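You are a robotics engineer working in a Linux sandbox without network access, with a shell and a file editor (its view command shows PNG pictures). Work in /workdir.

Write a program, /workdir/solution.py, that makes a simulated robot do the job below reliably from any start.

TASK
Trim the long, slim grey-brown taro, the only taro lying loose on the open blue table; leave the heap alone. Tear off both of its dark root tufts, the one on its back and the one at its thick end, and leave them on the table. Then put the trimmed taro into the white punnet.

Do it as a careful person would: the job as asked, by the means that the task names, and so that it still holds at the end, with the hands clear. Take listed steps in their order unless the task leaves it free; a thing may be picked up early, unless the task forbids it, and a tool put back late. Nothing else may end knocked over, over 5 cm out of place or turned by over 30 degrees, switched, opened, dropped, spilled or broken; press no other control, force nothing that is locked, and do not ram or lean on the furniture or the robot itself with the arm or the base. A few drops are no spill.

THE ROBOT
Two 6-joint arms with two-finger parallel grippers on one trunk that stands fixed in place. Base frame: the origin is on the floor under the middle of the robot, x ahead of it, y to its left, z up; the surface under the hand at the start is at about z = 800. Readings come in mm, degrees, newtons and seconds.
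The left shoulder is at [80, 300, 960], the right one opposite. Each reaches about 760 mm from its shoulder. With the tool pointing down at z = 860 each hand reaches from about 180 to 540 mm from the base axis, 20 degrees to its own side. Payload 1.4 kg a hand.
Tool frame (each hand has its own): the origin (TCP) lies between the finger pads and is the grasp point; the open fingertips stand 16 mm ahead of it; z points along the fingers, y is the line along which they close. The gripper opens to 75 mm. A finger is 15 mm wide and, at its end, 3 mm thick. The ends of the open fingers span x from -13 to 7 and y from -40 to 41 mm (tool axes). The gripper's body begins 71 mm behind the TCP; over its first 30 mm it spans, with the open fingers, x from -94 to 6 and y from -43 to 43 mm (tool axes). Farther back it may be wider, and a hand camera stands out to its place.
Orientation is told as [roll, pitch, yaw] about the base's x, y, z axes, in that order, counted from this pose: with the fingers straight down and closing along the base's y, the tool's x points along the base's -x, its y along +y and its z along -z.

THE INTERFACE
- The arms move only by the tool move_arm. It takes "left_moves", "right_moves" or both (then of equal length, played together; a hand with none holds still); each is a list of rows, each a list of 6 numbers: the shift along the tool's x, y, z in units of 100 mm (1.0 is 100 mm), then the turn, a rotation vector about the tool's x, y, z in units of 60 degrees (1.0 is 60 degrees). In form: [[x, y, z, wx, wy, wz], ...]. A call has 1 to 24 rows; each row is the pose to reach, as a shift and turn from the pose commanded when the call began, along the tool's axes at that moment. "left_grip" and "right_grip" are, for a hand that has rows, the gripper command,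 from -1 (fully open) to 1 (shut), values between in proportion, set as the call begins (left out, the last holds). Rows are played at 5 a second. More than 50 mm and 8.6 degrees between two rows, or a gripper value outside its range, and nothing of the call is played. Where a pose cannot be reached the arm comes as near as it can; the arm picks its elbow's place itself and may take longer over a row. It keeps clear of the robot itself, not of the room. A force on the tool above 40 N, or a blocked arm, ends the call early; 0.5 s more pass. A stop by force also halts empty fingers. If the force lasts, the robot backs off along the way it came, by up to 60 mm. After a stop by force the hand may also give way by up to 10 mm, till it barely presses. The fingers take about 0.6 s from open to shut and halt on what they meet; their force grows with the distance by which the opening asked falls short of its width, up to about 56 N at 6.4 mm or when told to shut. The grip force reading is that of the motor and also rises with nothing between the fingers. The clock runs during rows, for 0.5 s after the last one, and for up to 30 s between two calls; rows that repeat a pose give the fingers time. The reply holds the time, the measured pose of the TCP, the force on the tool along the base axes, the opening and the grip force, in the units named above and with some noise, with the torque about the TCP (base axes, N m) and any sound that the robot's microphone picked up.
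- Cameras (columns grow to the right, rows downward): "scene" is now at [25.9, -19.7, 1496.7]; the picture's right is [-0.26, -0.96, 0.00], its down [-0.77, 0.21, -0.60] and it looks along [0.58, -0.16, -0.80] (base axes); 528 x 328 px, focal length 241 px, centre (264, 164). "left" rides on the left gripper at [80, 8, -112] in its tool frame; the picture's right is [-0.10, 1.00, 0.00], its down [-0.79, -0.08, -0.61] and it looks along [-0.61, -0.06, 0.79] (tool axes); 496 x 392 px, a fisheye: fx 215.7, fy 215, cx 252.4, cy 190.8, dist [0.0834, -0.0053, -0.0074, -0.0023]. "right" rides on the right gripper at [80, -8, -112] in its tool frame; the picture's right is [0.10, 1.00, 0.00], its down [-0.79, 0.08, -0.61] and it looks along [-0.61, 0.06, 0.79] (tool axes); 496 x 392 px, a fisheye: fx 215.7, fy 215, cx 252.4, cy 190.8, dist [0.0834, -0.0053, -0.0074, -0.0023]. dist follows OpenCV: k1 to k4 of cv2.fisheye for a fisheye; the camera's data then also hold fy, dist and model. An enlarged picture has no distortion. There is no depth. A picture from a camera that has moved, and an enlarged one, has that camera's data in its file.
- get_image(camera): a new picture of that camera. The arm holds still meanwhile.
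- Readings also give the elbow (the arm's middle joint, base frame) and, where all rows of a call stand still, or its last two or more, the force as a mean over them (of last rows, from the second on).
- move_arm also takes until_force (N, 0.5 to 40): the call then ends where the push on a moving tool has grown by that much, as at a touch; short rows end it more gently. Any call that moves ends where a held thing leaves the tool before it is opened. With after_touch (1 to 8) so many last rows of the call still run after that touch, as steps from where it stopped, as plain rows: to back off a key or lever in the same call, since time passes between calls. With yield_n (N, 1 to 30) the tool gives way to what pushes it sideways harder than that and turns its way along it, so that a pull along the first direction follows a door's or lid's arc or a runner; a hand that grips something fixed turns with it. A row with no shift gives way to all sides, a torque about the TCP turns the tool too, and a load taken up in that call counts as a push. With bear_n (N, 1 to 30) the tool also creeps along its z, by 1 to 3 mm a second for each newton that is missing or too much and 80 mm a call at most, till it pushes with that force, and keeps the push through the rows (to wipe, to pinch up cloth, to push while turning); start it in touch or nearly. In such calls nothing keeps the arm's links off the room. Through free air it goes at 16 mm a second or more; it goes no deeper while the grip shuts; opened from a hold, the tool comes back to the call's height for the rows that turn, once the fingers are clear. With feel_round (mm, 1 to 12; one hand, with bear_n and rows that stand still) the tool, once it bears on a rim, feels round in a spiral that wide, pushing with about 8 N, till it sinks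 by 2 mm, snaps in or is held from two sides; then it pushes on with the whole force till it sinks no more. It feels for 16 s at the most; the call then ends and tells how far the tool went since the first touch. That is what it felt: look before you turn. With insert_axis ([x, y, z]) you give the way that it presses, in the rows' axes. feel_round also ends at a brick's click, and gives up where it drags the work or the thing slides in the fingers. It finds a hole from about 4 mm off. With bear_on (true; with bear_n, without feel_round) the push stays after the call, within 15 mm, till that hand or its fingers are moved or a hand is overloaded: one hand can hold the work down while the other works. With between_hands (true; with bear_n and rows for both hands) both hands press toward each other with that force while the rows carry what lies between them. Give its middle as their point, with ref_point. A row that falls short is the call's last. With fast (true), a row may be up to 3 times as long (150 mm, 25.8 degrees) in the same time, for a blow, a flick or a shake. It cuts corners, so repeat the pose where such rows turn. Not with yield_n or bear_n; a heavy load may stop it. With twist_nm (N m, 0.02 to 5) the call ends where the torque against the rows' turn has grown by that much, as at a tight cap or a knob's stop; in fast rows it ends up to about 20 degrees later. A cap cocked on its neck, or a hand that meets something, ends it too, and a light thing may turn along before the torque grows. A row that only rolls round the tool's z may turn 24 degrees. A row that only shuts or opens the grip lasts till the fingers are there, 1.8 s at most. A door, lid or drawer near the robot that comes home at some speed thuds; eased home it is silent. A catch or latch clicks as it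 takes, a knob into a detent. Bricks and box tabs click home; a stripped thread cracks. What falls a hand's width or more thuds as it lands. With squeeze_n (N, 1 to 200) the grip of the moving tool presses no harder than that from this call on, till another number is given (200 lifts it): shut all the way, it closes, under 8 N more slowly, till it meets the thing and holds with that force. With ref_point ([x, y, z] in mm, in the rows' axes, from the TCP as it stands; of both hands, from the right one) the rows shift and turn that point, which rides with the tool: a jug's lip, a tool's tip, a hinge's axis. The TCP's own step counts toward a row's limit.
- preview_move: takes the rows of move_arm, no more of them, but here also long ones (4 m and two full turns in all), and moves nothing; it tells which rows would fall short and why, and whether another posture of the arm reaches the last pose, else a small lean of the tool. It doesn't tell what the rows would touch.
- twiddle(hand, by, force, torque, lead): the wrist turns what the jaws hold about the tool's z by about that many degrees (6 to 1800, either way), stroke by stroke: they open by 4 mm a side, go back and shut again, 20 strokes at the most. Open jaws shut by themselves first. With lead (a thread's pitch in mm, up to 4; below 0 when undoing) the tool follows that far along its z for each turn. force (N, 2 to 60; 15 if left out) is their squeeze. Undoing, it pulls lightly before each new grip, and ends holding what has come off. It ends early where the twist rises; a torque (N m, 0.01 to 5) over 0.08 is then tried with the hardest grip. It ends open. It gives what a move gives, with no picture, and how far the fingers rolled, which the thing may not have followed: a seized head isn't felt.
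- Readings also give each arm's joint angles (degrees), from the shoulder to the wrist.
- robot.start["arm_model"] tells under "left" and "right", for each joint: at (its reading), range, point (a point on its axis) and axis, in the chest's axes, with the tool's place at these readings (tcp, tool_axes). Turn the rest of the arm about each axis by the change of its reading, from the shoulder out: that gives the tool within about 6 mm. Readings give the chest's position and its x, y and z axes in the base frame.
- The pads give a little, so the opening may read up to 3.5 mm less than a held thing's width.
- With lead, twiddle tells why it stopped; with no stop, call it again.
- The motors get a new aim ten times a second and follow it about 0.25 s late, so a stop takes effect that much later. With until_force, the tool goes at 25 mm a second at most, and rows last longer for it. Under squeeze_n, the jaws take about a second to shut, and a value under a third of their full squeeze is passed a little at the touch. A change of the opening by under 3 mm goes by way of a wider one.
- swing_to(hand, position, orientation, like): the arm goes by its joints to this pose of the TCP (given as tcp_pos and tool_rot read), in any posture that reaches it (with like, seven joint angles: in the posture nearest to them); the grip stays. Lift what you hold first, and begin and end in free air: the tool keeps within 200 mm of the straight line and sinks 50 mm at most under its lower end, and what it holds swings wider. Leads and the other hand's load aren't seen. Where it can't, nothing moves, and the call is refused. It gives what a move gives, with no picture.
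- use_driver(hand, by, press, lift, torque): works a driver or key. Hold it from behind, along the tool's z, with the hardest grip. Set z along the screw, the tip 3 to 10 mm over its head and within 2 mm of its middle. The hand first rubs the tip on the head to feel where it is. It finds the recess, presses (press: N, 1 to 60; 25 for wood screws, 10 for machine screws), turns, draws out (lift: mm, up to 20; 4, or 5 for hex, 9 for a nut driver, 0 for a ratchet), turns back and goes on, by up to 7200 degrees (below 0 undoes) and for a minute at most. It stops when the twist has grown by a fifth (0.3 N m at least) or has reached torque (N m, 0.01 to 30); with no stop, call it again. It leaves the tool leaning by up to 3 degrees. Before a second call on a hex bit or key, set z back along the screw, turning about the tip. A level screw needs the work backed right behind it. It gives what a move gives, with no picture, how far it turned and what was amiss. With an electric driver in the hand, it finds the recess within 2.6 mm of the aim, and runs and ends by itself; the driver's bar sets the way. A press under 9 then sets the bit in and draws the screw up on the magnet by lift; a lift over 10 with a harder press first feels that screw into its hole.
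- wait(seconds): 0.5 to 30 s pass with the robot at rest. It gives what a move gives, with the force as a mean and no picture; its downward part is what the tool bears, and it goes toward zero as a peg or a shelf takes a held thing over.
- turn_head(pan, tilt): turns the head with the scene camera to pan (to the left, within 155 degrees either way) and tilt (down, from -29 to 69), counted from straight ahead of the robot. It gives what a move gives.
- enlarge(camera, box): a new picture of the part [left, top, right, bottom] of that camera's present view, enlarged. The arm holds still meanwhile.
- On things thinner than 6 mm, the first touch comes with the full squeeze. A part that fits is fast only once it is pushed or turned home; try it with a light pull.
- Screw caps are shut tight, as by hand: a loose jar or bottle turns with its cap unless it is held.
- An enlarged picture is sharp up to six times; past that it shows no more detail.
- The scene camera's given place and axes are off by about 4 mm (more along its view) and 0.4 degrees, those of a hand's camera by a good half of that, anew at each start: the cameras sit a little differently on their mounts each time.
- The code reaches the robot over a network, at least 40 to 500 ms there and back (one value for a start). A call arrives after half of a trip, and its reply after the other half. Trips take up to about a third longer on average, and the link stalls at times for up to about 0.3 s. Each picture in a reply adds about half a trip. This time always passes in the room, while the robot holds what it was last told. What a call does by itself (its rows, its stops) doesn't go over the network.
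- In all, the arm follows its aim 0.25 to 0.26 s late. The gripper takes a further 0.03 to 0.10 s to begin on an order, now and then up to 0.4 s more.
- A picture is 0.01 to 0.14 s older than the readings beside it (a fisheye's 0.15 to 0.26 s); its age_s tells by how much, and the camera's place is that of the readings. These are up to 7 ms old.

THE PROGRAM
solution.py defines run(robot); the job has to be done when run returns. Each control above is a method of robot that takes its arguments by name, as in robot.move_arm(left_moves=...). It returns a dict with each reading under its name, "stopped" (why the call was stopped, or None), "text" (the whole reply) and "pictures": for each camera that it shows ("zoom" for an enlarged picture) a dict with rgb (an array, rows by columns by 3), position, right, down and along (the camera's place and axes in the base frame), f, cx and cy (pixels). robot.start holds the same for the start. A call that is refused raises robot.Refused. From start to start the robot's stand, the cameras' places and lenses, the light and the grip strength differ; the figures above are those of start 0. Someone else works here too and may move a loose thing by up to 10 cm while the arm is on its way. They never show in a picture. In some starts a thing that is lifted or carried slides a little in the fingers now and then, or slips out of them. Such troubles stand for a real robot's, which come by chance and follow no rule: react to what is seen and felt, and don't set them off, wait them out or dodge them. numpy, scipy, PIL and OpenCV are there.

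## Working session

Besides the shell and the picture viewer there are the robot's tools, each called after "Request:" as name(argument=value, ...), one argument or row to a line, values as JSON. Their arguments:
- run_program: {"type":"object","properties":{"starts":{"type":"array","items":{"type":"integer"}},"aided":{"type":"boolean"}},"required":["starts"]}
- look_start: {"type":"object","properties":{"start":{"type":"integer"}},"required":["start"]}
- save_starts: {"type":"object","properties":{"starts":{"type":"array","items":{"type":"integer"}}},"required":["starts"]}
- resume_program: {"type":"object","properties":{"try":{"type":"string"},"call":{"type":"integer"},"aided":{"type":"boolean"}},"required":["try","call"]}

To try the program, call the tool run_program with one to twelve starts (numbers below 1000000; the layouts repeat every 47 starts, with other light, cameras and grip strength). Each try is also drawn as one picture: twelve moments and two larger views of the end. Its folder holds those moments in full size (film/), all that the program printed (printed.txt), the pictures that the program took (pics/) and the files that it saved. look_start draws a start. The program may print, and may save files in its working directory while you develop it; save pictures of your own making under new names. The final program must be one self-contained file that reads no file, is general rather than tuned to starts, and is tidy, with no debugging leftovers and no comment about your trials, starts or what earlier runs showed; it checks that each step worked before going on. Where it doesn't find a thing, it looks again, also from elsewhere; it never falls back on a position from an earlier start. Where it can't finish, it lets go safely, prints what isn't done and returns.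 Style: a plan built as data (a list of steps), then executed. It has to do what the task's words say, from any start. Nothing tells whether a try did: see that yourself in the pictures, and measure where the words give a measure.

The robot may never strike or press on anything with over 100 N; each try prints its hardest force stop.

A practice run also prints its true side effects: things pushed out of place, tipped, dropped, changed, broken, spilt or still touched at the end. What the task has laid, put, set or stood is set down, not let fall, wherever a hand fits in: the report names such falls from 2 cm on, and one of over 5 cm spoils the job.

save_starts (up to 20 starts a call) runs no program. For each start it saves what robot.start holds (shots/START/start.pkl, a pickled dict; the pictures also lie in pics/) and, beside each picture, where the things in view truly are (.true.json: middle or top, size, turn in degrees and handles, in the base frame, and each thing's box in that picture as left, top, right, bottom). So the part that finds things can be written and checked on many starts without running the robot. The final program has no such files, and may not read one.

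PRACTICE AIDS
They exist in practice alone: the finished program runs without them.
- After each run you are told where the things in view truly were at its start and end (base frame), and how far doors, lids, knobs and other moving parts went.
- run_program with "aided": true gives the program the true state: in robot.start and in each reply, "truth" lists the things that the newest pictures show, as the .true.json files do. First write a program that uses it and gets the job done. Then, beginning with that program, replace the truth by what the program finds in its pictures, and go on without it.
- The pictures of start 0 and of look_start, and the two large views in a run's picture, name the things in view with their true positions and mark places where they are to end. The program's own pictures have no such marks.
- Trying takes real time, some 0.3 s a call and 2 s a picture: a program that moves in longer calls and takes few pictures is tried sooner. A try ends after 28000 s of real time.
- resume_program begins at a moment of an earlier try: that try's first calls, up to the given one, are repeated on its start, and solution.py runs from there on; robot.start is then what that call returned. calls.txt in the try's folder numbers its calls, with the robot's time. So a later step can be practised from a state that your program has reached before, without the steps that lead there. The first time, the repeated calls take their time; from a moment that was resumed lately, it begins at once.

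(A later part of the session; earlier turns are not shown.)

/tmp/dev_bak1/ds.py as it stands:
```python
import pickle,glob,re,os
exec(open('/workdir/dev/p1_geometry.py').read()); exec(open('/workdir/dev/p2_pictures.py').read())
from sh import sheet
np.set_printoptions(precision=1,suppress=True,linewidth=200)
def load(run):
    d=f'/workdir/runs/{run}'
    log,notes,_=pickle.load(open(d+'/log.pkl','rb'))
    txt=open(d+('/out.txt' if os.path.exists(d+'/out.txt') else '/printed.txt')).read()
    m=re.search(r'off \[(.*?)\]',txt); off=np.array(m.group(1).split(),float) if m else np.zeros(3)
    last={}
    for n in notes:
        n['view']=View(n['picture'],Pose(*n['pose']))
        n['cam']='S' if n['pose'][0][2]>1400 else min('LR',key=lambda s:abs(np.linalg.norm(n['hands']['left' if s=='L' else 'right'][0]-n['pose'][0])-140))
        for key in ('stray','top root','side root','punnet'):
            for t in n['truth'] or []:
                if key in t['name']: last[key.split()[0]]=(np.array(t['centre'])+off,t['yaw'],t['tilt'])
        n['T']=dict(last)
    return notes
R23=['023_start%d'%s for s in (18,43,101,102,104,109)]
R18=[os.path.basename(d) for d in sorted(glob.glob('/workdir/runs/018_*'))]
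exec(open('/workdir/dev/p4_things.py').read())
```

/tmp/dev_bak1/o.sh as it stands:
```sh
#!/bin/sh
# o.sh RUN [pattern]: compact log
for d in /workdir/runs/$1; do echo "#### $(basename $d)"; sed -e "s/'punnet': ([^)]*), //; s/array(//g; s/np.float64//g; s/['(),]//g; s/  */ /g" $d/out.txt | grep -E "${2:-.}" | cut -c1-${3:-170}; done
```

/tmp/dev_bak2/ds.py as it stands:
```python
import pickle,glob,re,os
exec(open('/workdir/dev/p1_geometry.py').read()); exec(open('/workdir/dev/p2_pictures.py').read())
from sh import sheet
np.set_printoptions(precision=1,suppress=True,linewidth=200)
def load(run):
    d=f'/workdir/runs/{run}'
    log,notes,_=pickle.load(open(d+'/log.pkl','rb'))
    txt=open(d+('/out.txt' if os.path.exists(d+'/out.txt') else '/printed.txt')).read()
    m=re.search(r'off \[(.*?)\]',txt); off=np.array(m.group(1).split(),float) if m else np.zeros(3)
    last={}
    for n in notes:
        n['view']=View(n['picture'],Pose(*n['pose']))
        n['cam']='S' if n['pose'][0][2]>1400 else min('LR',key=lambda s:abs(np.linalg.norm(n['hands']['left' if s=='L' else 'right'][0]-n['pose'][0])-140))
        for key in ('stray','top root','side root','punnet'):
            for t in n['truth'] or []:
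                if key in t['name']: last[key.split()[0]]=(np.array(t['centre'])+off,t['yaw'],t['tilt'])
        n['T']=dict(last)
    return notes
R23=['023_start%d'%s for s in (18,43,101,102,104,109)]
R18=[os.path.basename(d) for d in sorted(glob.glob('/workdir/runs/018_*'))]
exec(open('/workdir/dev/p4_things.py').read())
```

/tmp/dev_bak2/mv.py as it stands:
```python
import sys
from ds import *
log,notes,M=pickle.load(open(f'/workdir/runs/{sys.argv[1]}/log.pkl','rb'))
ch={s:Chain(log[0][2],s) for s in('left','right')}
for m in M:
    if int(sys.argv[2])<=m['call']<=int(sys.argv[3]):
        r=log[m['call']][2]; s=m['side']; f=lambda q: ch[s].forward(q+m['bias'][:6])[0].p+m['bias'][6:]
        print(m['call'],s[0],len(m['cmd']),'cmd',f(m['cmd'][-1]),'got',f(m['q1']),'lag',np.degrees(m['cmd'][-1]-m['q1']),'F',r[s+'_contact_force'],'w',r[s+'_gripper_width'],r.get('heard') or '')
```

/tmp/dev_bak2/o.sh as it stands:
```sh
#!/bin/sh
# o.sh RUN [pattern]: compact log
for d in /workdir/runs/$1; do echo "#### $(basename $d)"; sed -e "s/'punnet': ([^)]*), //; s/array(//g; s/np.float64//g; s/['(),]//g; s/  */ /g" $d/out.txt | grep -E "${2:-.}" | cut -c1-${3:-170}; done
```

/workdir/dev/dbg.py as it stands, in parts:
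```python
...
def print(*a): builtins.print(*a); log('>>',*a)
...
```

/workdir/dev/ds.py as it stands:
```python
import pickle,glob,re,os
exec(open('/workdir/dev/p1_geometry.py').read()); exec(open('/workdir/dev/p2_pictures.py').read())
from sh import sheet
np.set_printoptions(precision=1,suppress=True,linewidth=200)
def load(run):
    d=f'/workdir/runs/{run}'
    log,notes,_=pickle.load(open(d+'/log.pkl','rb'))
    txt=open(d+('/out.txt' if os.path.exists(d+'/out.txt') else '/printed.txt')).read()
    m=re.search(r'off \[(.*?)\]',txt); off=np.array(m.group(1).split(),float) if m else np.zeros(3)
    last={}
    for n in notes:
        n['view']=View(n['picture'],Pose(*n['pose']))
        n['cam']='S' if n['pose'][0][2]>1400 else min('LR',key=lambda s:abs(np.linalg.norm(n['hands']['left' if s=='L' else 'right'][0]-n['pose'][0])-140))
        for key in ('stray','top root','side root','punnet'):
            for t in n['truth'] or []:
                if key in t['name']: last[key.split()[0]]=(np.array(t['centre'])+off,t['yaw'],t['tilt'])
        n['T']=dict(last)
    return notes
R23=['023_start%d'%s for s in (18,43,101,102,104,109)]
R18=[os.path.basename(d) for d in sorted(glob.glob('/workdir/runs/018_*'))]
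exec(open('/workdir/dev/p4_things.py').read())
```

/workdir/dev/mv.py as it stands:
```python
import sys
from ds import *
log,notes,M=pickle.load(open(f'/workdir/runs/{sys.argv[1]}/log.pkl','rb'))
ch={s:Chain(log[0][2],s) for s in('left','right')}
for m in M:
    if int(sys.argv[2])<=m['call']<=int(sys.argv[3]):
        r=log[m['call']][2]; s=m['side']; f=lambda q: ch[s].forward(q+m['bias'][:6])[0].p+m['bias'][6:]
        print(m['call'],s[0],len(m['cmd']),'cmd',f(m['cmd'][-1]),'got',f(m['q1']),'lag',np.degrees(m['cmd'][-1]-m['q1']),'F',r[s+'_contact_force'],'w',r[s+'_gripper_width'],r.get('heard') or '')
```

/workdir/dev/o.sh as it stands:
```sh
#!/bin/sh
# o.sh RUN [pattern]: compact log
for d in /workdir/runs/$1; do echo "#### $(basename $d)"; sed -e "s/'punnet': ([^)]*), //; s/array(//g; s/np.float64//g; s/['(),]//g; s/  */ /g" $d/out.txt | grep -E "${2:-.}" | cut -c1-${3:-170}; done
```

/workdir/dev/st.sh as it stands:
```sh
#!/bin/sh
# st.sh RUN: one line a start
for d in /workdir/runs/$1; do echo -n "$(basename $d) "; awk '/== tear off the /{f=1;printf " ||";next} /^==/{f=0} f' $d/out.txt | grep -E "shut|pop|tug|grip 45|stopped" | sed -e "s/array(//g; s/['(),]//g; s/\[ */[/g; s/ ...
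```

Request:
run_program(
  starts=[212,213,214,215,216,217,218,219,220,221,222,223],
  aided=true,
)

```text
start 212: the program ran to its end; ended at 154 s after 139 calls; force stops 0; side effects: none; picture: runs/052_start212/film.png
truly, at the start (base frame, mm): slim grey stray taro middle [507.0, 126.0, 817.0], turned -90.0 degrees; punnet middle [635.0, -80.0, 827.0], turned -90.0 degrees; right work glove middle [470.0, -396.0, 804.0], turned -94.0 degrees; top root tuft middle [508.0, 124.0, 845.0], turned -90.0 degrees; side root tuft middle [519.0, 91.0, 823.0], turned -90.0 degrees; left work glove middle [654.0, -395.0, 804.0], turned -87.0 degrees; mud cake middle [573.0, 513.0, 804.0], turned -80.0 degrees; mud cake middle [467.0, 644.0, 805.0], turned -105.0 degrees; scrubbing brush middle [797.0, 341.0, 842.0], turned -15.0 degrees; hand brush middle [820.0, -360.0, 839.0], turned -86.0 degrees
truly, at the end (base frame, mm): slim grey stray taro middle [650.0, -77.0, 821.0], turned -168.0 degrees; punnet middle [635.0, -80.0, 827.0], turned -90.0 degrees; right work glove middle [470.0, -396.0, 804.0], turned -94.0 degrees; top root tuft middle [395.0, -105.0, 807.0], turned -112.0 degrees; side root tuft middle [488.0, -82.0, 806.0], turned 131.0 degrees; left work glove middle [654.0, -395.0, 804.0], turned -87.0 degrees; mud cake middle [573.0, 513.0, 804.0], turned -80.0 degrees; mud cake middle [467.0, 644.0, 805.0], turned -105.0 degrees; scrubbing brush middle [797.0, 341.0, 842.0], turned -15.0 degrees; hand brush middle [820.0, -360.0, 839.0], turned -86.0 degrees
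truly, parts that move: kitchen scale tare button slides from 0 (shut) to 2 (open) mm: -0 at the start, -0 to -0 on the way, -0 at the end
The trimmed taro is in the punnet.

start 213: the program ran to its end; ended at 153 s after 129 calls; force stops 0; side effects: none; picture: runs/052_start213/film.png
truly, at the start (base frame, mm): slim grey stray taro middle [457.0, 76.0, 817.0], turned -90.0 degrees; punnet middle [585.0, -130.0, 827.0], turned -90.0 degrees; right work glove middle [420.0, -446.0, 804.0], turned -94.0 degrees; mud cake middle [523.0, 463.0, 804.0], turned -80.0 degrees; top root tuft middle [458.0, 74.0, 845.0], turned -90.0 degrees; left work glove middle [604.0, -445.0, 804.0], turned -87.0 degrees; side root tuft middle [469.0, 41.0, 823.0], turned -90.0 degrees; mud cake middle [417.0, 594.0, 805.0], turned -105.0 degrees; scrubbing brush middle [747.0, 291.0, 842.0], turned -15.0 degrees; hand brush middle [770.0, -410.0, 839.0], turned -86.0 degrees
truly, at the end (base frame, mm): slim grey stray taro middle [599.0, -129.0, 821.0], turned -171.0 degrees; punnet middle [585.0, -130.0, 827.0], turned -90.0 degrees; right work glove middle [420.0, -446.0, 804.0], turned -94.0 degrees; side root tuft middle [433.0, -118.0, 811.0], turned -117.0 degrees; mud cake middle [523.0, 463.0, 804.0], turned -80.0 degrees; top root tuft middle [352.0, -81.0, 807.0], turned -107.0 degrees; left work glove middle [604.0, -445.0, 804.0], turned -87.0 degrees; mud cake middle [417.0, 594.0, 805.0], turned -105.0 degrees; scrubbing brush middle [747.0, 291.0, 842.0], turned -15.0 degrees; hand brush middle [770.0, -410.0, 839.0], turned -86.0 degrees; muddy taro middle [804.0, 480.0, 818.0], turned -50.0 degrees
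truly, parts that move: kitchen scale tare button slides from 0 (shut) to 2 (open) mm: -0 at the start, -0 to -0 on the way, -0 at the end
The trimmed taro is in the punnet.

start 214: the program ran to its end; ended at 149 s after 147 calls; force stops 0; side effects: none; picture: runs/052_start214/film.png
truly, at the start (base frame, mm): slim grey stray taro middle [507.0, 176.0, 817.0], turned -90.0 degrees; punnet middle [635.0, -30.0, 827.0], turned -90.0 degrees; right work glove middle [470.0, -346.0, 804.0], turned -94.0 degrees; top root tuft middle [508.0, 174.0, 845.0], turned -90.0 degrees; side root tuft middle [519.0, 141.0, 823.0], turned -90.0 degrees; left work glove middle [654.0, -345.0, 804.0], turned -87.0 degrees; mud cake middle [573.0, 563.0, 804.0], turned -80.0 degrees; mud cake middle [467.0, 694.0, 805.0], turned -105.0 degrees; scrubbing brush middle [797.0, 391.0, 842.0], turned -15.0 degrees; hand brush middle [820.0, -310.0, 839.0], turned -86.0 degrees
truly, at the end (base frame, mm): slim grey stray taro middle [647.0, -20.0, 821.0], turned -164.0 degrees; punnet middle [635.0, -30.0, 827.0], turned -90.0 degrees; right work glove middle [470.0, -346.0, 804.0], turned -94.0 degrees; left work glove middle [654.0, -345.0, 804.0], turned -87.0 degrees; top root tuft middle [401.0, -31.0, 807.0], turned -104.0 degrees; side root tuft middle [477.0, -7.0, 806.0], turned 131.0 degrees; mud cake middle [573.0, 563.0, 804.0], turned -80.0 degrees; mud cake middle [467.0, 694.0, 805.0], turned -105.0 degrees; scrubbing brush middle [797.0, 391.0, 842.0], turned -15.0 degrees; hand brush middle [820.0, -310.0, 839.0], turned -86.0 degrees
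truly, parts that move: kitchen scale tare button slides from 0 (shut) to 2 (open) mm: -0 at the start, -0 to -0 on the way, -0 at the end
The trimmed taro is in the punnet.

start 215: the program ran to its end; ended at 156 s after 141 calls; force stops 0; side effects: none; picture: runs/052_start215/film.png
truly, at the start (base frame, mm): slim grey stray taro middle [457.0, 126.0, 817.0], turned -90.0 degrees; punnet middle [585.0, -80.0, 827.0], turned -90.0 degrees; right work glove middle [420.0, -396.0, 804.0], turned -94.0 degrees; top root tuft middle [458.0, 124.0, 845.0], turned -90.0 degrees; side root tuft middle [469.0, 91.0, 823.0], turned -90.0 degrees; left work glove middle [604.0, -395.0, 804.0], turned -87.0 degrees; mud cake middle [523.0, 513.0, 804.0], turned -80.0 degrees; mud cake middle [417.0, 644.0, 805.0], turned -105.0 degrees; scrubbing brush middle [747.0, 341.0, 842.0], turned -15.0 degrees; hand brush middle [770.0, -360.0, 839.0], turned -86.0 degrees
truly, at the end (base frame, mm): slim grey stray taro middle [604.0, -73.0, 821.0], turned -166.0 degrees; punnet middle [587.0, -79.0, 827.0], turned -90.0 degrees; right work glove middle [420.0, -396.0, 804.0], turned -94.0 degrees; left work glove middle [604.0, -395.0, 804.0], turned -87.0 degrees; top root tuft middle [346.0, -66.0, 807.0], turned -85.0 degrees; mud cake middle [523.0, 513.0, 804.0], turned -80.0 degrees; side root tuft middle [463.0, -34.0, 806.0], turned 130.0 degrees; mud cake middle [417.0, 644.0, 805.0], turned -105.0 degrees; scrubbing brush middle [747.0, 341.0, 842.0], turned -15.0 degrees; hand brush middle [770.0, -360.0, 839.0], turned -86.0 degrees
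truly, parts that move: kitchen scale tare button slides from 0 (shut) to 2 (open) mm: -0 at the start, -0 to -0 on the way, -0 at the end
The trimmed taro is in the punnet.

start 216: the program ran to its end; ended at 183 s after 147 calls; force stops 0; side effects: none; picture: runs/052_start216/film.png
truly, at the start (base frame, mm): slim grey stray taro middle [557.0, 126.0, 817.0], turned -90.0 degrees; punnet middle [685.0, -80.0, 827.0], turned -90.0 degrees; right work glove middle [520.0, -396.0, 804.0], turned -94.0 degrees; top root tuft middle [558.0, 124.0, 845.0], turned -90.0 degrees; side root tuft middle [569.0, 91.0, 823.0], turned -90.0 degrees; mud cake middle [623.0, 513.0, 804.0], turned -80.0 degrees; left work glove middle [704.0, -395.0, 804.0], turned -87.0 degrees; mud cake middle [517.0, 644.0, 805.0], turned -105.0 degrees; scrubbing brush middle [847.0, 341.0, 842.0], turned -15.0 degrees
truly, at the end (base frame, mm): slim grey stray taro middle [700.0, -77.0, 821.0], turned -171.0 degrees; punnet middle [685.0, -80.0, 827.0], turned -90.0 degrees; right work glove middle [520.0, -396.0, 804.0], turned -94.0 degrees; top root tuft middle [446.0, -62.0, 807.0], turned -107.0 degrees; side root tuft middle [520.0, -39.0, 806.0], turned 131.0 degrees; mud cake middle [623.0, 513.0, 804.0], turned -80.0 degrees; left work glove middle [704.0, -395.0, 804.0], turned -87.0 degrees; mud cake middle [517.0, 644.0, 805.0], turned -105.0 degrees; scrubbing brush middle [847.0, 341.0, 842.0], turned -15.0 degrees
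truly, parts that move: kitchen scale tare button slides from 0 (shut) to 2 (open) mm: -0 at the start, -0 to -0 on the way, -0 at the end
The trimmed taro is in the punnet.

start 217: the program ran to its end; ended at 141 s after 141 calls; force stops 0; side effects: none; picture: runs/052_start217/film.png
truly, at the start (base frame, mm): slim grey stray taro middle [507.0, 76.0, 817.0], turned -90.0 degrees; punnet middle [635.0, -130.0, 827.0], turned -90.0 degrees; right work glove middle [470.0, -446.0, 804.0], turned -94.0 degrees; top root tuft middle [508.0, 74.0, 845.0], turned -90.0 degrees; mud cake middle [573.0, 463.0, 804.0], turned -80.0 degrees; side root tuft middle [519.0, 41.0, 823.0], turned -90.0 degrees; left work glove middle [654.0, -445.0, 804.0], turned -87.0 degrees; mud cake middle [467.0, 594.0, 805.0], turned -105.0 degrees; scrubbing brush middle [797.0, 291.0, 842.0], turned -15.0 degrees; hand brush middle [820.0, -410.0, 839.0], turned -86.0 degrees
truly, at the end (base frame, mm): slim grey stray taro middle [647.0, -131.0, 821.0], turned -173.0 degrees; punnet middle [635.0, -130.0, 827.0], turned -90.0 degrees; right work glove middle [470.0, -446.0, 804.0], turned -94.0 degrees; top root tuft middle [407.0, -107.0, 807.0], turned -106.0 degrees; mud cake middle [573.0, 463.0, 804.0], turned -80.0 degrees; side root tuft middle [518.0, -82.0, 806.0], turned 94.0 degrees; left work glove middle [654.0, -445.0, 804.0], turned -87.0 degrees; mud cake middle [467.0, 594.0, 805.0], turned -105.0 degrees; scrubbing brush middle [797.0, 291.0, 842.0], turned -15.0 degrees
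truly, parts that move: kitchen scale tare button slides from 0 (shut) to 2 (open) mm: -0 at the start, -0 to -0 on the way, -0 at the end
The trimmed taro is in the punnet.

start 218: the program ran to its end; ended at 268 s after 166 calls; force stops 0; side effects: none; picture: runs/052_start218/film.png
truly, at the start (base frame, mm): slim grey stray taro middle [457.0, 76.0, 817.0], turned -90.0 degrees; punnet middle [585.0, -130.0, 827.0], turned -90.0 degrees; right work glove middle [420.0, -446.0, 804.0], turned -94.0 degrees; mud cake middle [523.0, 463.0, 804.0], turned -80.0 degrees; top root tuft middle [458.0, 74.0, 845.0], turned -90.0 degrees; left work glove middle [604.0, -445.0, 804.0], turned -87.0 degrees; side root tuft middle [469.0, 41.0, 823.0], turned -90.0 degrees; mud cake middle [417.0, 594.0, 805.0], turned -105.0 degrees; scrubbing brush middle [747.0, 291.0, 842.0], turned -15.0 degrees; hand brush middle [770.0, -410.0, 839.0], turned -86.0 degrees; muddy taro middle [804.0, 480.0, 818.0], turned -50.0 degrees
truly, at the end (base frame, mm): slim grey stray taro middle [598.0, -130.0, 821.0], turned -168.0 degrees; punnet middle [585.0, -130.0, 827.0], turned -90.0 degrees; right work glove middle [420.0, -446.0, 804.0], turned -94.0 degrees; top root tuft middle [358.0, -106.0, 807.0], turned -71.0 degrees; mud cake middle [523.0, 463.0, 804.0], turned -80.0 degrees; left work glove middle [604.0, -445.0, 804.0], turned -87.0 degrees; side root tuft middle [441.0, 34.0, 809.0], turned 133.0 degrees; mud cake middle [417.0, 594.0, 805.0], turned -105.0 degrees; scrubbing brush middle [747.0, 291.0, 842.0], turned -15.0 degrees; hand brush middle [770.0, -410.0, 839.0], turned -86.0 degrees
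truly, parts that move: kitchen scale tare button slides from 0 (shut) to 2 (open) mm: -0 at the start, -0 to -0 on the way, -0 at the end
Could not tear off the end tuft: the right hand was stopped: stopped in row 5 (right hand): the held thing left the tool; the commanded pose is now the measured one.
The trimmed taro is in the punnet.

start 219: the program ran to its end; ended at 195 s after 134 calls; force stops 0; side effects: none; picture: runs/052_start219/film.png
truly, at the start (base frame, mm): slim grey stray taro middle [507.0, 176.0, 817.0], turned -90.0 degrees; punnet middle [635.0, -30.0, 827.0], turned -90.0 degrees; right work glove middle [470.0, -346.0, 804.0], turned -94.0 degrees; top root tuft middle [508.0, 174.0, 845.0], turned -90.0 degrees; side root tuft middle [519.0, 141.0, 823.0], turned -90.0 degrees; left work glove middle [654.0, -345.0, 804.0], turned -87.0 degrees; mud cake middle [573.0, 563.0, 804.0], turned -80.0 degrees; scrubbing brush middle [797.0, 391.0, 842.0], turned -15.0 degrees; mud cake middle [467.0, 694.0, 805.0], turned -105.0 degrees; hand brush middle [820.0, -310.0, 839.0], turned -86.0 degrees
truly, at the end (base frame, mm): slim grey stray taro middle [648.0, -26.0, 821.0], turned -162.0 degrees; punnet middle [635.0, -30.0, 827.0], turned -90.0 degrees; right work glove middle [470.0, -346.0, 804.0], turned -94.0 degrees; top root tuft middle [407.0, -60.0, 807.0], turned -91.0 degrees; left work glove middle [654.0, -345.0, 804.0], turned -87.0 degrees; side root tuft middle [504.0, -35.0, 806.0], turned 156.0 degrees; mud cake middle [573.0, 563.0, 804.0], turned -80.0 degrees; mud cake middle [467.0, 694.0, 805.0], turned -105.0 degrees; scrubbing brush middle [797.0, 391.0, 842.0], turned -15.0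 degrees; hand brush middle [820.0, -310.0, 839.0], turned -86.0 degrees
truly, parts that move: kitchen scale tare button slides from 0 (shut) to 2 (open) mm: -0 at the start, -0 to -0 on the way, -0 at the end
The trimmed taro is in the punnet.

start 220: the program ran to its end; ended at 149 s after 132 calls; force stops 0; side effects: none; picture: runs/052_start220/film.png
truly, at the start (base frame, mm): slim grey stray taro middle [457.0, 126.0, 817.0], turned -90.0 degrees; punnet middle [585.0, -80.0, 827.0], turned -90.0 degrees; right work glove middle [420.0, -396.0, 804.0], turned -94.0 degrees; top root tuft middle [458.0, 124.0, 845.0], turned -90.0 degrees; side root tuft middle [469.0, 91.0, 823.0], turned -90.0 degrees; left work glove middle [604.0, -395.0, 804.0], turned -87.0 degrees; mud cake middle [523.0, 513.0, 804.0], turned -80.0 degrees; scrubbing brush middle [747.0, 341.0, 842.0], turned -15.0 degrees; mud cake middle [417.0, 644.0, 805.0], turned -105.0 degrees; hand brush middle [770.0, -360.0, 839.0], turned -86.0 degrees
truly, at the end (base frame, mm): slim grey stray taro middle [604.0, -73.0, 821.0], turned -165.0 degrees; punnet middle [586.0, -79.0, 827.0], turned -90.0 degrees; right work glove middle [420.0, -396.0, 804.0], turned -94.0 degrees; left work glove middle [604.0, -395.0, 804.0], turned -87.0 degrees; top root tuft middle [350.0, -73.0, 807.0], turned -100.0 degrees; mud cake middle [523.0, 513.0, 804.0], turned -80.0 degrees; side root tuft middle [478.0, -44.0, 806.0], turned 131.0 degrees; scrubbing brush middle [747.0, 341.0, 842.0], turned -15.0 degrees; mud cake middle [417.0, 644.0, 805.0], turned -105.0 degrees; hand brush middle [770.0, -360.0, 839.0], turned -86.0 degrees
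truly, parts that move: kitchen scale tare button slides from 0 (shut) to 2 (open) mm: -0 at the start, -0 to -0 on the way, -0 at the end
The trimmed taro is in the punnet.

start 221: the program ran to its end; ended at 174 s after 145 calls; force stops 0; side effects: none; picture: runs/052_start221/film.png
truly, at the start (base frame, mm): slim grey stray taro middle [557.0, 126.0, 817.0], turned -90.0 degrees; punnet middle [685.0, -80.0, 827.0], turned -90.0 degrees; right work glove middle [520.0, -396.0, 804.0], turned -94.0 degrees; top root tuft middle [558.0, 124.0, 845.0], turned -90.0 degrees; side root tuft middle [569.0, 91.0, 823.0], turned -90.0 degrees; mud cake middle [623.0, 513.0, 804.0], turned -80.0 degrees; left work glove middle [704.0, -395.0, 804.0], turned -87.0 degrees; mud cake middle [517.0, 644.0, 805.0], turned -105.0 degrees
truly, at the end (base frame, mm): slim grey stray taro middle [706.0, -76.0, 821.0], turned -172.0 degrees; punnet middle [686.0, -80.0, 827.0], turned -90.0 degrees; right work glove middle [520.0, -396.0, 804.0], turned -94.0 degrees; side root tuft middle [512.0, -177.0, 806.0], turned 137.0 degrees; top root tuft middle [459.0, -136.0, 807.0], turned -108.0 degrees; mud cake middle [623.0, 513.0, 804.0], turned -80.0 degrees; left work glove middle [704.0, -395.0, 804.0], turned -87.0 degrees; mud cake middle [517.0, 644.0, 805.0], turned -105.0 degrees
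truly, parts that move: kitchen scale tare button slides from 0 (shut) to 2 (open) mm: -0 at the start, -0 to -0 on the way, -0 at the end
The trimmed taro is in the punnet.

start 222: the program ran to its end; ended at 150 s after 144 calls; force stops 0; side effects: none; picture: runs/052_start222/film.png
truly, at the start (base frame, mm): slim grey stray taro middle [507.0, 76.0, 817.0], turned -90.0 degrees; punnet middle [635.0, -130.0, 827.0], turned -90.0 degrees; right work glove middle [470.0, -446.0, 804.0], turned -94.0 degrees; top root tuft middle [508.0, 74.0, 845.0], turned -90.0 degrees; mud cake middle [573.0, 463.0, 804.0], turned -80.0 degrees; side root tuft middle [519.0, 41.0, 823.0], turned -90.0 degrees; left work glove middle [654.0, -445.0, 804.0], turned -87.0 degrees; mud cake middle [467.0, 594.0, 805.0], turned -105.0 degrees; scrubbing brush middle [797.0, 291.0, 842.0], turned -15.0 degrees; hand brush middle [820.0, -410.0, 839.0], turned -86.0 degrees
truly, at the end (base frame, mm): slim grey stray taro middle [652.0, -120.0, 821.0], turned -169.0 degrees; punnet middle [637.0, -130.0, 827.0], turned -90.0 degrees; top root tuft middle [395.0, -143.0, 807.0], turned -109.0 degrees; right work glove middle [470.0, -446.0, 804.0], turned -94.0 degrees; side root tuft middle [488.0, -116.0, 806.0], turned 135.0 degrees; mud cake middle [573.0, 463.0, 804.0], turned -80.0 degrees; left work glove middle [654.0, -445.0, 804.0], turned -87.0 degrees; mud cake middle [467.0, 594.0, 805.0], turned -105.0 degrees; scrubbing brush middle [797.0, 291.0, 842.0], turned -15.0 degrees
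truly, parts that move: kitchen scale tare button slides from 0 (shut) to 2 (open) mm: -0 at the start, -0 to -0 on the way, -0 at the end
The trimmed taro is in the punnet.

start 223: the program ran to its end; ended at 222 s after 150 calls; force stops 0; side effects: none; picture: runs/052_start223/film.png
truly, at the start (base frame, mm): slim grey stray taro middle [507.0, 176.0, 817.0], turned -90.0 degrees; punnet middle [635.0, -30.0, 827.0], turned -90.0 degrees; right work glove middle [470.0, -346.0, 804.0], turned -94.0 degrees; top root tuft middle [508.0, 174.0, 845.0], turned -90.0 degrees; side root tuft middle [519.0, 141.0, 823.0], turned -90.0 degrees; left work glove middle [654.0, -345.0, 804.0], turned -87.0 degrees; mud cake middle [573.0, 563.0, 804.0], turned -80.0 degrees; mud cake middle [467.0, 694.0, 805.0], turned -105.0 degrees; scrubbing brush middle [797.0, 391.0, 842.0], turned -15.0 degrees; hand brush middle [820.0, -310.0, 839.0], turned -86.0 degrees
truly, at the end (base frame, mm): slim grey stray taro middle [655.0, -22.0, 821.0], turned -164.0 degrees; punnet middle [636.0, -30.0, 827.0], turned -90.0 degrees; right work glove middle [470.0, -346.0, 804.0], turned -94.0 degrees; top root tuft middle [389.0, -64.0, 807.0], turned -119.0 degrees; left work glove middle [654.0, -345.0, 804.0], turned -87.0 degrees; side root tuft middle [514.0, -40.0, 806.0], turned 105.0 degrees; mud cake middle [573.0, 563.0, 804.0], turned -80.0 degrees; mud cake middle [467.0, 694.0, 805.0], turned -105.0 degrees; scrubbing brush middle [797.0, 391.0, 842.0], turned -15.0 degrees; hand brush middle [820.0, -310.0, 839.0], turned -86.0 degrees
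truly, parts that move: kitchen scale tare button slides from 0 (shut) to 2 (open) mm: -0 at the start, -0 to -0 on the way, -0 at the end
Could not put the taro into the punnet: the right hand does not follow.
Could not survey the table: the right hand does not follow.
Could not survey the table: the right hand does not follow.
The trimmed taro is in the punnet.
```

```bash
cd /workdir/dev; ./st.sh '052_*'; ./o.sh '052_start223' . 200 | awk '/== put the taro/{f=1} f'
```

```text
052_start212  G22.0 pop t21.3@849 laid pop G21.3 laid [12.8 45.3 stops 0
052_start213  pop G20.1 laid pop G21.4 laid [ 9.8 45.  stops 0
052_start214  pop G20.8 laid pop G21.2 laid [16.7 39.8 stops 0
052_start215  pop G20.5 laid pop G21.4 laid [14. 45. stops 0
052_start216  pop G21.1 laid pop G21.3 laid [11.5 40.1 stops 0
052_start217  pop G21.1 laid pop G21.4 laid [ 8.2 44.6 stops 0
052_start218  G21.1 t20.8@848 t20.2@849 t20.4@852 t20.2@855 pop t20.2@879 G20.6 laid pop G19.5 STOP STOP [10.6 44.9 stops 2
>> Could not tear off the end tuft: the right hand was stopped: stopped in row 5 (right hand): the held thing left the tool; the commanded pose is now the measured one.
052_start219  G22.0 t21.3@850 t21.0@851 t20.3@854 pop t19.9@866 G20.3 laid pop G20.3 laid [17.2 44.9 stops 0
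052_start220  pop G20.7 laid pop G21.5 laid [14.9 45.1 stops 0
052_start221  pop G21.3 laid pop G21.6 laid [11. 32.8 stops 0
052_start222  pop G21.4 laid pop G21.4 laid [ 7.7 44.9 stops 0
052_start223  pop G21.2 laid pop G19.3 laid [16.9 44.9 stops 0
>> Could not put the taro into the punnet: the right hand does not follow.
>> Could not survey the table: the right hand does not follow.
>> Could not survey the table: the right hand does not follow.
== put the taro into the punnet [116] {stray: 427 119 817 -111 34 top: 389 -64 807 -119 0 side: 514 -40 806 105 92}
 [117] placing [643.1 -30.4 826.2] [16.9 44.9] [636.3 -32.4 800. ]
 [133] right grip 54 -> 54.2 [646. -28.3 831.1] [17.1 43.8]
>> Could not put the taro into the punnet: the right hand does not follow.
== survey the table [134] {stray: 655 -22 821 -164 35 top: 389 -64 807 -119 0 side: 514 -40 806 105 92}
 [135] right grip 75 -> 75.1 [637.8 -34.3 887.8] [17. 42.3]
>> Could not survey the table: the right hand does not follow.
== survey the table [136] {stray: 655 -22 821 -164 35 top: 389 -64 807 -119 0 side: 514 -40 806 105 92}
>> Could not survey the table: the right hand does not follow.
== survey the table [137] {stray: 655 -22 821 -164 35 top: 389 -64 807 -119 0 side: 514 -40 806 105 92}
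 [138] left grip 75 -> 74.9 [394.7 304.9 890. ] [85.1 88.3]
== check the result [141] {stray: 655 -22 821 -164 35 top: 389 -64 807 -119 0 side: 514 -40 806 105 92}
 [150] loose [[509.0 -42.0 812.0] [386.0 -64.0 812.0]]
>> The trimmed taro is in the punnet.
END {stray: 655 -22 821 -164 35 top: 389 -64 807 -119 0 side: 514 -40 806 105 92}
```

```bash
cd /workdir/dev; python3 mv.py 052_start223 117 141;  python3 - <<'E'
import pickle,numpy as np
log,_,M=pickle.load(open('/workdir/runs/052_start223/log.pkl','rb'))
for i in range(121,141):
    n,k,r=log[i]
    if n=='move_arm': print(i,r['time_s'],r['right_joint angles'],[(t['name'][:6],t['centre']) for t in r['truth'] if 'stray' in t['name'] or 'punnet' in t['name']], [l for l in r['text'].splitlines() if 'short' in l or 'reach' in l])
print(log[0][2]['arm_model']['right']['range'])
E
```

```text
117 r 3 cmd [429.8 110.3 844.2] got [425.7 105.9 828.6] lag [ 0.1 -1.5 -0.2 -0.5  0.2 -0.2] F [3.9, 3.5, -4.4] w 36.2 
118 r 12 cmd [521.8 -69.9 900.1] got [515.5 -69.9 886. ] lag [-0.3 -1.  -1.   0.2  0.3  0.3] F [-0.2, 0.3, -3.6] w 36.2 
121 r 10 cmd [643.6 -32.4 887.6] got [641.1 -31.4 887.8] lag [-0.2  0.9 -1.8  1.  -0.3 -0.4] F [-12.1, -5.8, -1.3] w 36.2 
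124 r 3 cmd [643.5 -32.3 888.4] got [641.8 -32.1 888.4] lag [-0.2  0.2 -0.3 -0.2 -0.7 -0.1] F [-15.5, -6.4, -2.4] w 36.2 
125 r 2 cmd [644.8 -30.8 894.8] got [642.1 -30.6 889.8] lag [-0.2 -0.5  0.3 -0.8 -0.4  0. ] F [4.6, 1.6, 0.3] w 36.2 
126 r 2 cmd [645.1 -31.2 897.5] got [641.  -31.2 884.8] lag [-0.2 -0.8 -0.4 -0.3 -0.1  0.3] F [2.1, 1.2, -0.2] w 36.2 
127 r 3 cmd [646.3 -31.2 904.2] got [641.4 -31.3 887.1] lag [-0.1 -0.9 -1.   0.   0.2  0.2] F [-2.8, -1.4, -1.7] w 36.2 
128 r 3 cmd [647.3 -30.5 908. ] got [643.2 -30.6 895.5] lag [-0.1 -0.8 -0.5 -0.4  0.1 -0.2] F [3.7, 2.2, -1.2] w 36.2 
129 r 2 cmd [645.9 -30.7 900.4] got [642.4 -31.7 890. ] lag [-0.1 -0.4 -1.   0.1 -0.   0. ] F [5.6, 3.3, -0.2] w 36.4 
130 r 17 cmd [641.  -31.3 816.8] got [644.3 -28.6 829.9] lag [-0.1  0.9  0.5 -0.  -0.2  0.2] F [7.4, 3.9, 2.5] w 36.2 
131 r 3 cmd [639.1 -34.3 813.2] got [644.7 -28.6 829.6] lag [-0.3  1.2  0.1  1.2 -0.4 -0.1] F [2.1, -0.3, 1.5] w 36.2 
132 r 3 cmd [639.6 -34.8 813.7] got [645.5 -29.5 829.5] lag [-0.3  1.3 -0.4  1.8 -0.5 -0.2] F [-6.3, -2.4, 2.3] w 36.2 
133 r 3 cmd [639.6 -34.8 813.7] got [646.  -28.3 831.1] lag [-0.4  1.4 -0.4  2.  -0.5 -0.2] F [0.4, 0.0, 0.5] w 54.2 
134 r 8 cmd [645.1 -32.7 904.7] got [637.8 -34.2 886.6] lag [ -0.3   5.1 -15.   12.   -0.6  -0.2] F [2.4, 1.0, -1.7] w 54.2 
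135 r 3 cmd [645.1 -32.7 904.7] got [637.8 -34.3 887.8] lag [ -0.3   5.1 -14.6  11.5  -0.6  -0.3] F [-0.4, -0.1, -2.9] w 75.1 
136 r 22 cmd [ 396.3 -303.7  879.1] got [ 393.  -302.7  863.5] lag [ 0.4  2.6 -7.   7.8  1.2  0.2] F [-3.5, -0.5, 1.2] w 75.1 
137 r 9 cmd [ 395.3 -304.1  931. ] got [ 385.9 -304.5  904.8] lag [ 0.7  2.9 -9.7  9.   1.3  0.3] F [-2.6, 0.4, -3.6] w 75.1 
138 l 3 cmd [393.8 303.1 888.8] got [394.7 304.9 890. ] lag [-0.1 -0.3  0.7 -0.6 -1.  -0.5] F [1.7, -0.3, -0.3] w 74.9 
121 178.5 [26.3, 58.4, 0.0, 46.5, 29.1, 96.2, 7.1] [('slim g', [645.0, -27.0, 883.0]), ('punnet', [635.0, -30.0, 827.0]), ('punnet', [1050.0, -10.0, 827.0])] []
124 182.0 [26.1, 61.0, 0.0, 42.2, 31.0, 95.5, 7.1] [('slim g', [650.0, -25.0, 879.0]), ('punnet', [635.0, -30.0, 827.0]), ('punnet', [1050.0, -10.0, 827.0])] []
125 183.3 [26.1, 61.0, 0.0, 42.0, 30.9, 95.1, 7.1] [('slim g', [650.0, -23.0, 879.0]), ('punnet', [635.0, -30.0, 827.0]), ('punnet', [1050.0, -10.0, 827.0])] []
126 184.7 [26.1, 61.0, 0.0, 43.2, 30.0, 95.1, 7.1] [('slim g', [649.0, -24.0, 874.0]), ('punnet', [635.0, -30.0, 827.0]), ('punnet', [1050.0, -10.0, 827.0])] []
127 186.3 [26.1, 60.9, 0.0, 42.8, 30.4, 95.1, 7.4] [('slim g', [649.0, -23.0, 876.0]), ('punnet', [635.0, -30.0, 827.0]), ('punnet', [1050.0, -10.0, 827.0])] []
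128 187.9 [26.1, 60.7, 0.0, 41.8, 30.8, 95.4, 7.3] [('slim g', [651.0, -23.0, 885.0]), ('punnet', [635.0, -30.0, 827.0]), ('punnet', [1050.0, -10.0, 827.0])] []
129 189.5 [26.1, 60.5, 0.0, 43.1, 29.9, 95.3, 6.8] [('slim g', [650.0, -24.0, 879.0]), ('punnet', [635.0, -30.0, 827.0]), ('punnet', [1050.0, -10.0, 827.0])] []
130 193.9 [26.3, 62.9, 0.0, 52.7, 17.2, 95.5, 7.3] [('slim g', [653.0, -23.0, 821.0]), ('punnet', [635.0, -30.0, 827.0]), ('punnet', [1050.0, -10.0, 827.0])] []
131 195.4 [26.2, 62.9, 0.0, 52.8, 16.8, 95.4, 7.3] [('slim g', [654.0, -22.0, 821.0]), ('punnet', [636.0, -29.0, 827.0]), ('punnet', [1050.0, -10.0, 827.0])] []
132 196.9 [26.1, 63.0, 0.0, 52.8, 16.8, 95.3, 7.3] [('slim g', [654.0, -23.0, 821.0]), ('punnet', [636.0, -30.0, 827.0]), ('punnet', [1050.0, -10.0, 827.0])] []
133 199.1 [26.2, 62.9, 0.0, 52.8, 16.6, 95.4, 7.3] [('slim g', [655.0, -22.0, 821.0]), ('punnet', [636.0, -30.0, 827.0]), ('punnet', [1050.0, -10.0, 827.0])] ["right hand out of reach, approached as far as the arm can: row 1 (row 1: the arm can't take that pose from this posture; short by 0.0 mm and 3.0 degrees)"]
134 201.6 [26.1, 55.1, 0.0, 55.8, 19.8, 95.4, 7.1] [('slim g', [655.0, -22.0, 821.0]), ('punnet', [636.0, -30.0, 827.0]), ('punnet', [1050.0, -10.0, 827.0])] []
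135 203.3 [26.1, 55.1, 0.0, 55.5, 20.2, 95.4, 7.1] [('slim g', [655.0, -22.0, 821.0]), ('punnet', [636.0, -30.0, 827.0]), ('punnet', [1050.0, -10.0, 827.0])] []
136 208.8 [-0.8, 24.5, 0.0, 101.2, 49.5, 88.1, -0.3] [('slim g', [655.0, -22.0, 821.0]), ('punnet', [636.0, -30.0, 827.0])] []
137 211.6 [-1.1, 17.2, 0.0, 101.0, 53.6, 88.1, -0.5] [('slim g', [655.0, -22.0, 821.0]), ('punnet', [636.0, -30.0, 827.0])] []
138 213.4 [-1.1, 17.2, 0.0, 101.0, 53.6, 88.1, -0.5] [('slim g', [655.0, -22.0, 821.0]), ('punnet', [636.0, -30.0, 827.0])] []
[[-148.0, 173.0], [-88.0, 118.0], [0.0, 0.0], [2.0, 175.0], [-88.0, 88.0], [2.0, 178.0], [-118.0, 118.0]]
```

```bash
cd /workdir/dev; python3 - <<'E'
import pickle,numpy as np,glob,re
for run in ('052_start218','052_start219'):
  log,_,M=pickle.load(open(f'/workdir/runs/{run}/log.pkl','rb'))
  txt=open(f'/workdir/runs/{run}/out.txt').read()
  c=int(re.search(r'\[(\d+)\] right shut',txt).group(1))
  for i in range(c-2,c+6):
    n,k,r=log[i]
    if n=='move_arm': print(i,r['right_tcp_pos'],r['right_tool_rot'],r['right_gripper_force'],r['right_contact_force'],[(*map(int,t['centre']),int(t['yaw']),t['tilt']) for t in r['truth'] if 'stray' in t['name'] or 'top root' in t['name']],r.get('heard') or '')
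n=0
for f in sorted(glob.glob('/workdir/runs/0[2-5]*/log.pkl')):
    try: log=pickle.load(open(f,'rb'))[0]
    except Exception: continue
    for i,l in enumerate(log):
        if 'out of reach' in l[2].get('text',''): print(f[14:26],i,[x for x in l[2]['text'].splitlines() if 'out of reach' in x][0][-95:],l[2]['right_joint angles'])
E
```

```text
52 [394.1, 64.0, 848.9] [-5.8, -63.9, 78.4] 0.1 [2.0, 1.3, -2.5] [(397, 70, 817, -102, 17), (397, 69, 845, -102, 17)] 
53 [395.5, 63.9, 849.4] [-6.5, -64.0, 78.8] 32.3 [0.5, -0.1, 0.9] [(396, 70, 817, -102, 17), (397, 68, 845, -94, 19)] 
54 [395.8, 63.4, 849.4] [-6.5, -64.0, 78.7] 12.8 [2.0, -0.1, -0.4] [(396, 70, 817, -102, 17), (397, 68, 845, -94, 19)] 
55 [390.3, 62.5, 851.6] [-4.6, -63.7, 68.7] 11.0 [6.1, 3.4, -3.6] [(393, 68, 818, -102, 18), (394, 67, 846, -94, 19)] 
56 [383.1, 60.6, 853.3] [-2.7, -63.2, 58.3] 13.4 [5.8, 2.6, -5.5] [(388, 66, 820, -102, 19), (389, 65, 848, -94, 20)] 
57 [373.8, 58.4, 855.9] [-1.3, -62.0, 49.6] 22.5 [7.9, 1.6, -6.0] [(380, 63, 823, -104, 20), (382, 62, 851, -97, 21)] 
58 [368.0, 56.8, 859.3] [-2.7, -61.6, 49.5] 27.3 [8.6, 1.6, -6.9] [(375, 61, 826, -105, 21), (376, 60, 854, -99, 21)] 
59 [349.3, 72.8, 883.8] [1.6, -64.2, 47.3] 32.1 [1.9, 1.5, 1.4] [(391, 65, 819, -103, 18), (357, 78, 879, -97, 19)] pop
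48 [423.4, 117.6, 858.2] [-8.8, -63.8, 78.0] 43.5 [-2.1, -3.1, 2.5] [(426, 115, 817, -101, 17), (427, 113, 845, -100, 17)] 
49 [423.6, 117.5, 858.2] [-8.7, -63.8, 77.9] 13.9 [-2.3, -2.1, 1.7] [(426, 115, 817, -101, 17), (427, 113, 845, -100, 17)] 
50 [419.6, 119.2, 860.1] [-7.0, -64.8, 68.7] 10.2 [4.9, 3.2, -3.5] [(424, 116, 817, -101, 17), (424, 114, 845, -102, 17)] 
51 [412.2, 116.9, 862.1] [-4.2, -64.2, 57.8] 15.2 [5.1, 2.2, -6.6] [(418, 114, 818, -102, 17), (419, 112, 846, -103, 18)] 
52 [404.9, 114.6, 865.0] [-2.1, -63.9, 47.3] 18.5 [5.3, 2.6, -4.9] [(413, 112, 820, -102, 19), (414, 110, 848, -103, 18)] 
53 [387.9, 123.3, 877.5] [0.9, -64.4, 45.6] 27.3 [2.5, 2.0, -1.5] [(421, 110, 819, -103, 17), (397, 120, 861, -102, 18)] pop
54 [387.4, 123.7, 878.0] [1.7, -64.5, 44.8] 13.1 [3.6, 2.9, -2.2] [(422, 110, 818, -103, 17), (396, 120, 862, -102, 18)] 
025_start110 67  can: row 1 (row 1: joint 4 at its end (1 is at the shoulder); short by 3.0 mm and 1.0 degrees) [31.1, 22.0, 0.0, 106.6, 10.1, 71.8, -15.6]
028_start119 130  row 1 (row 1: the arm can't take that pose from this posture; short by 0.0 mm and 3.0 degrees) [19.0, 43.7, 0.0, 89.3, -0.2, 95.4, 6.0]
052_start223 133  row 1 (row 1: the arm can't take that pose from this posture; short by 0.0 mm and 3.0 degrees) [26.2, 62.9, 0.0, 52.8, 16.6, 95.4, 7.3]
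```

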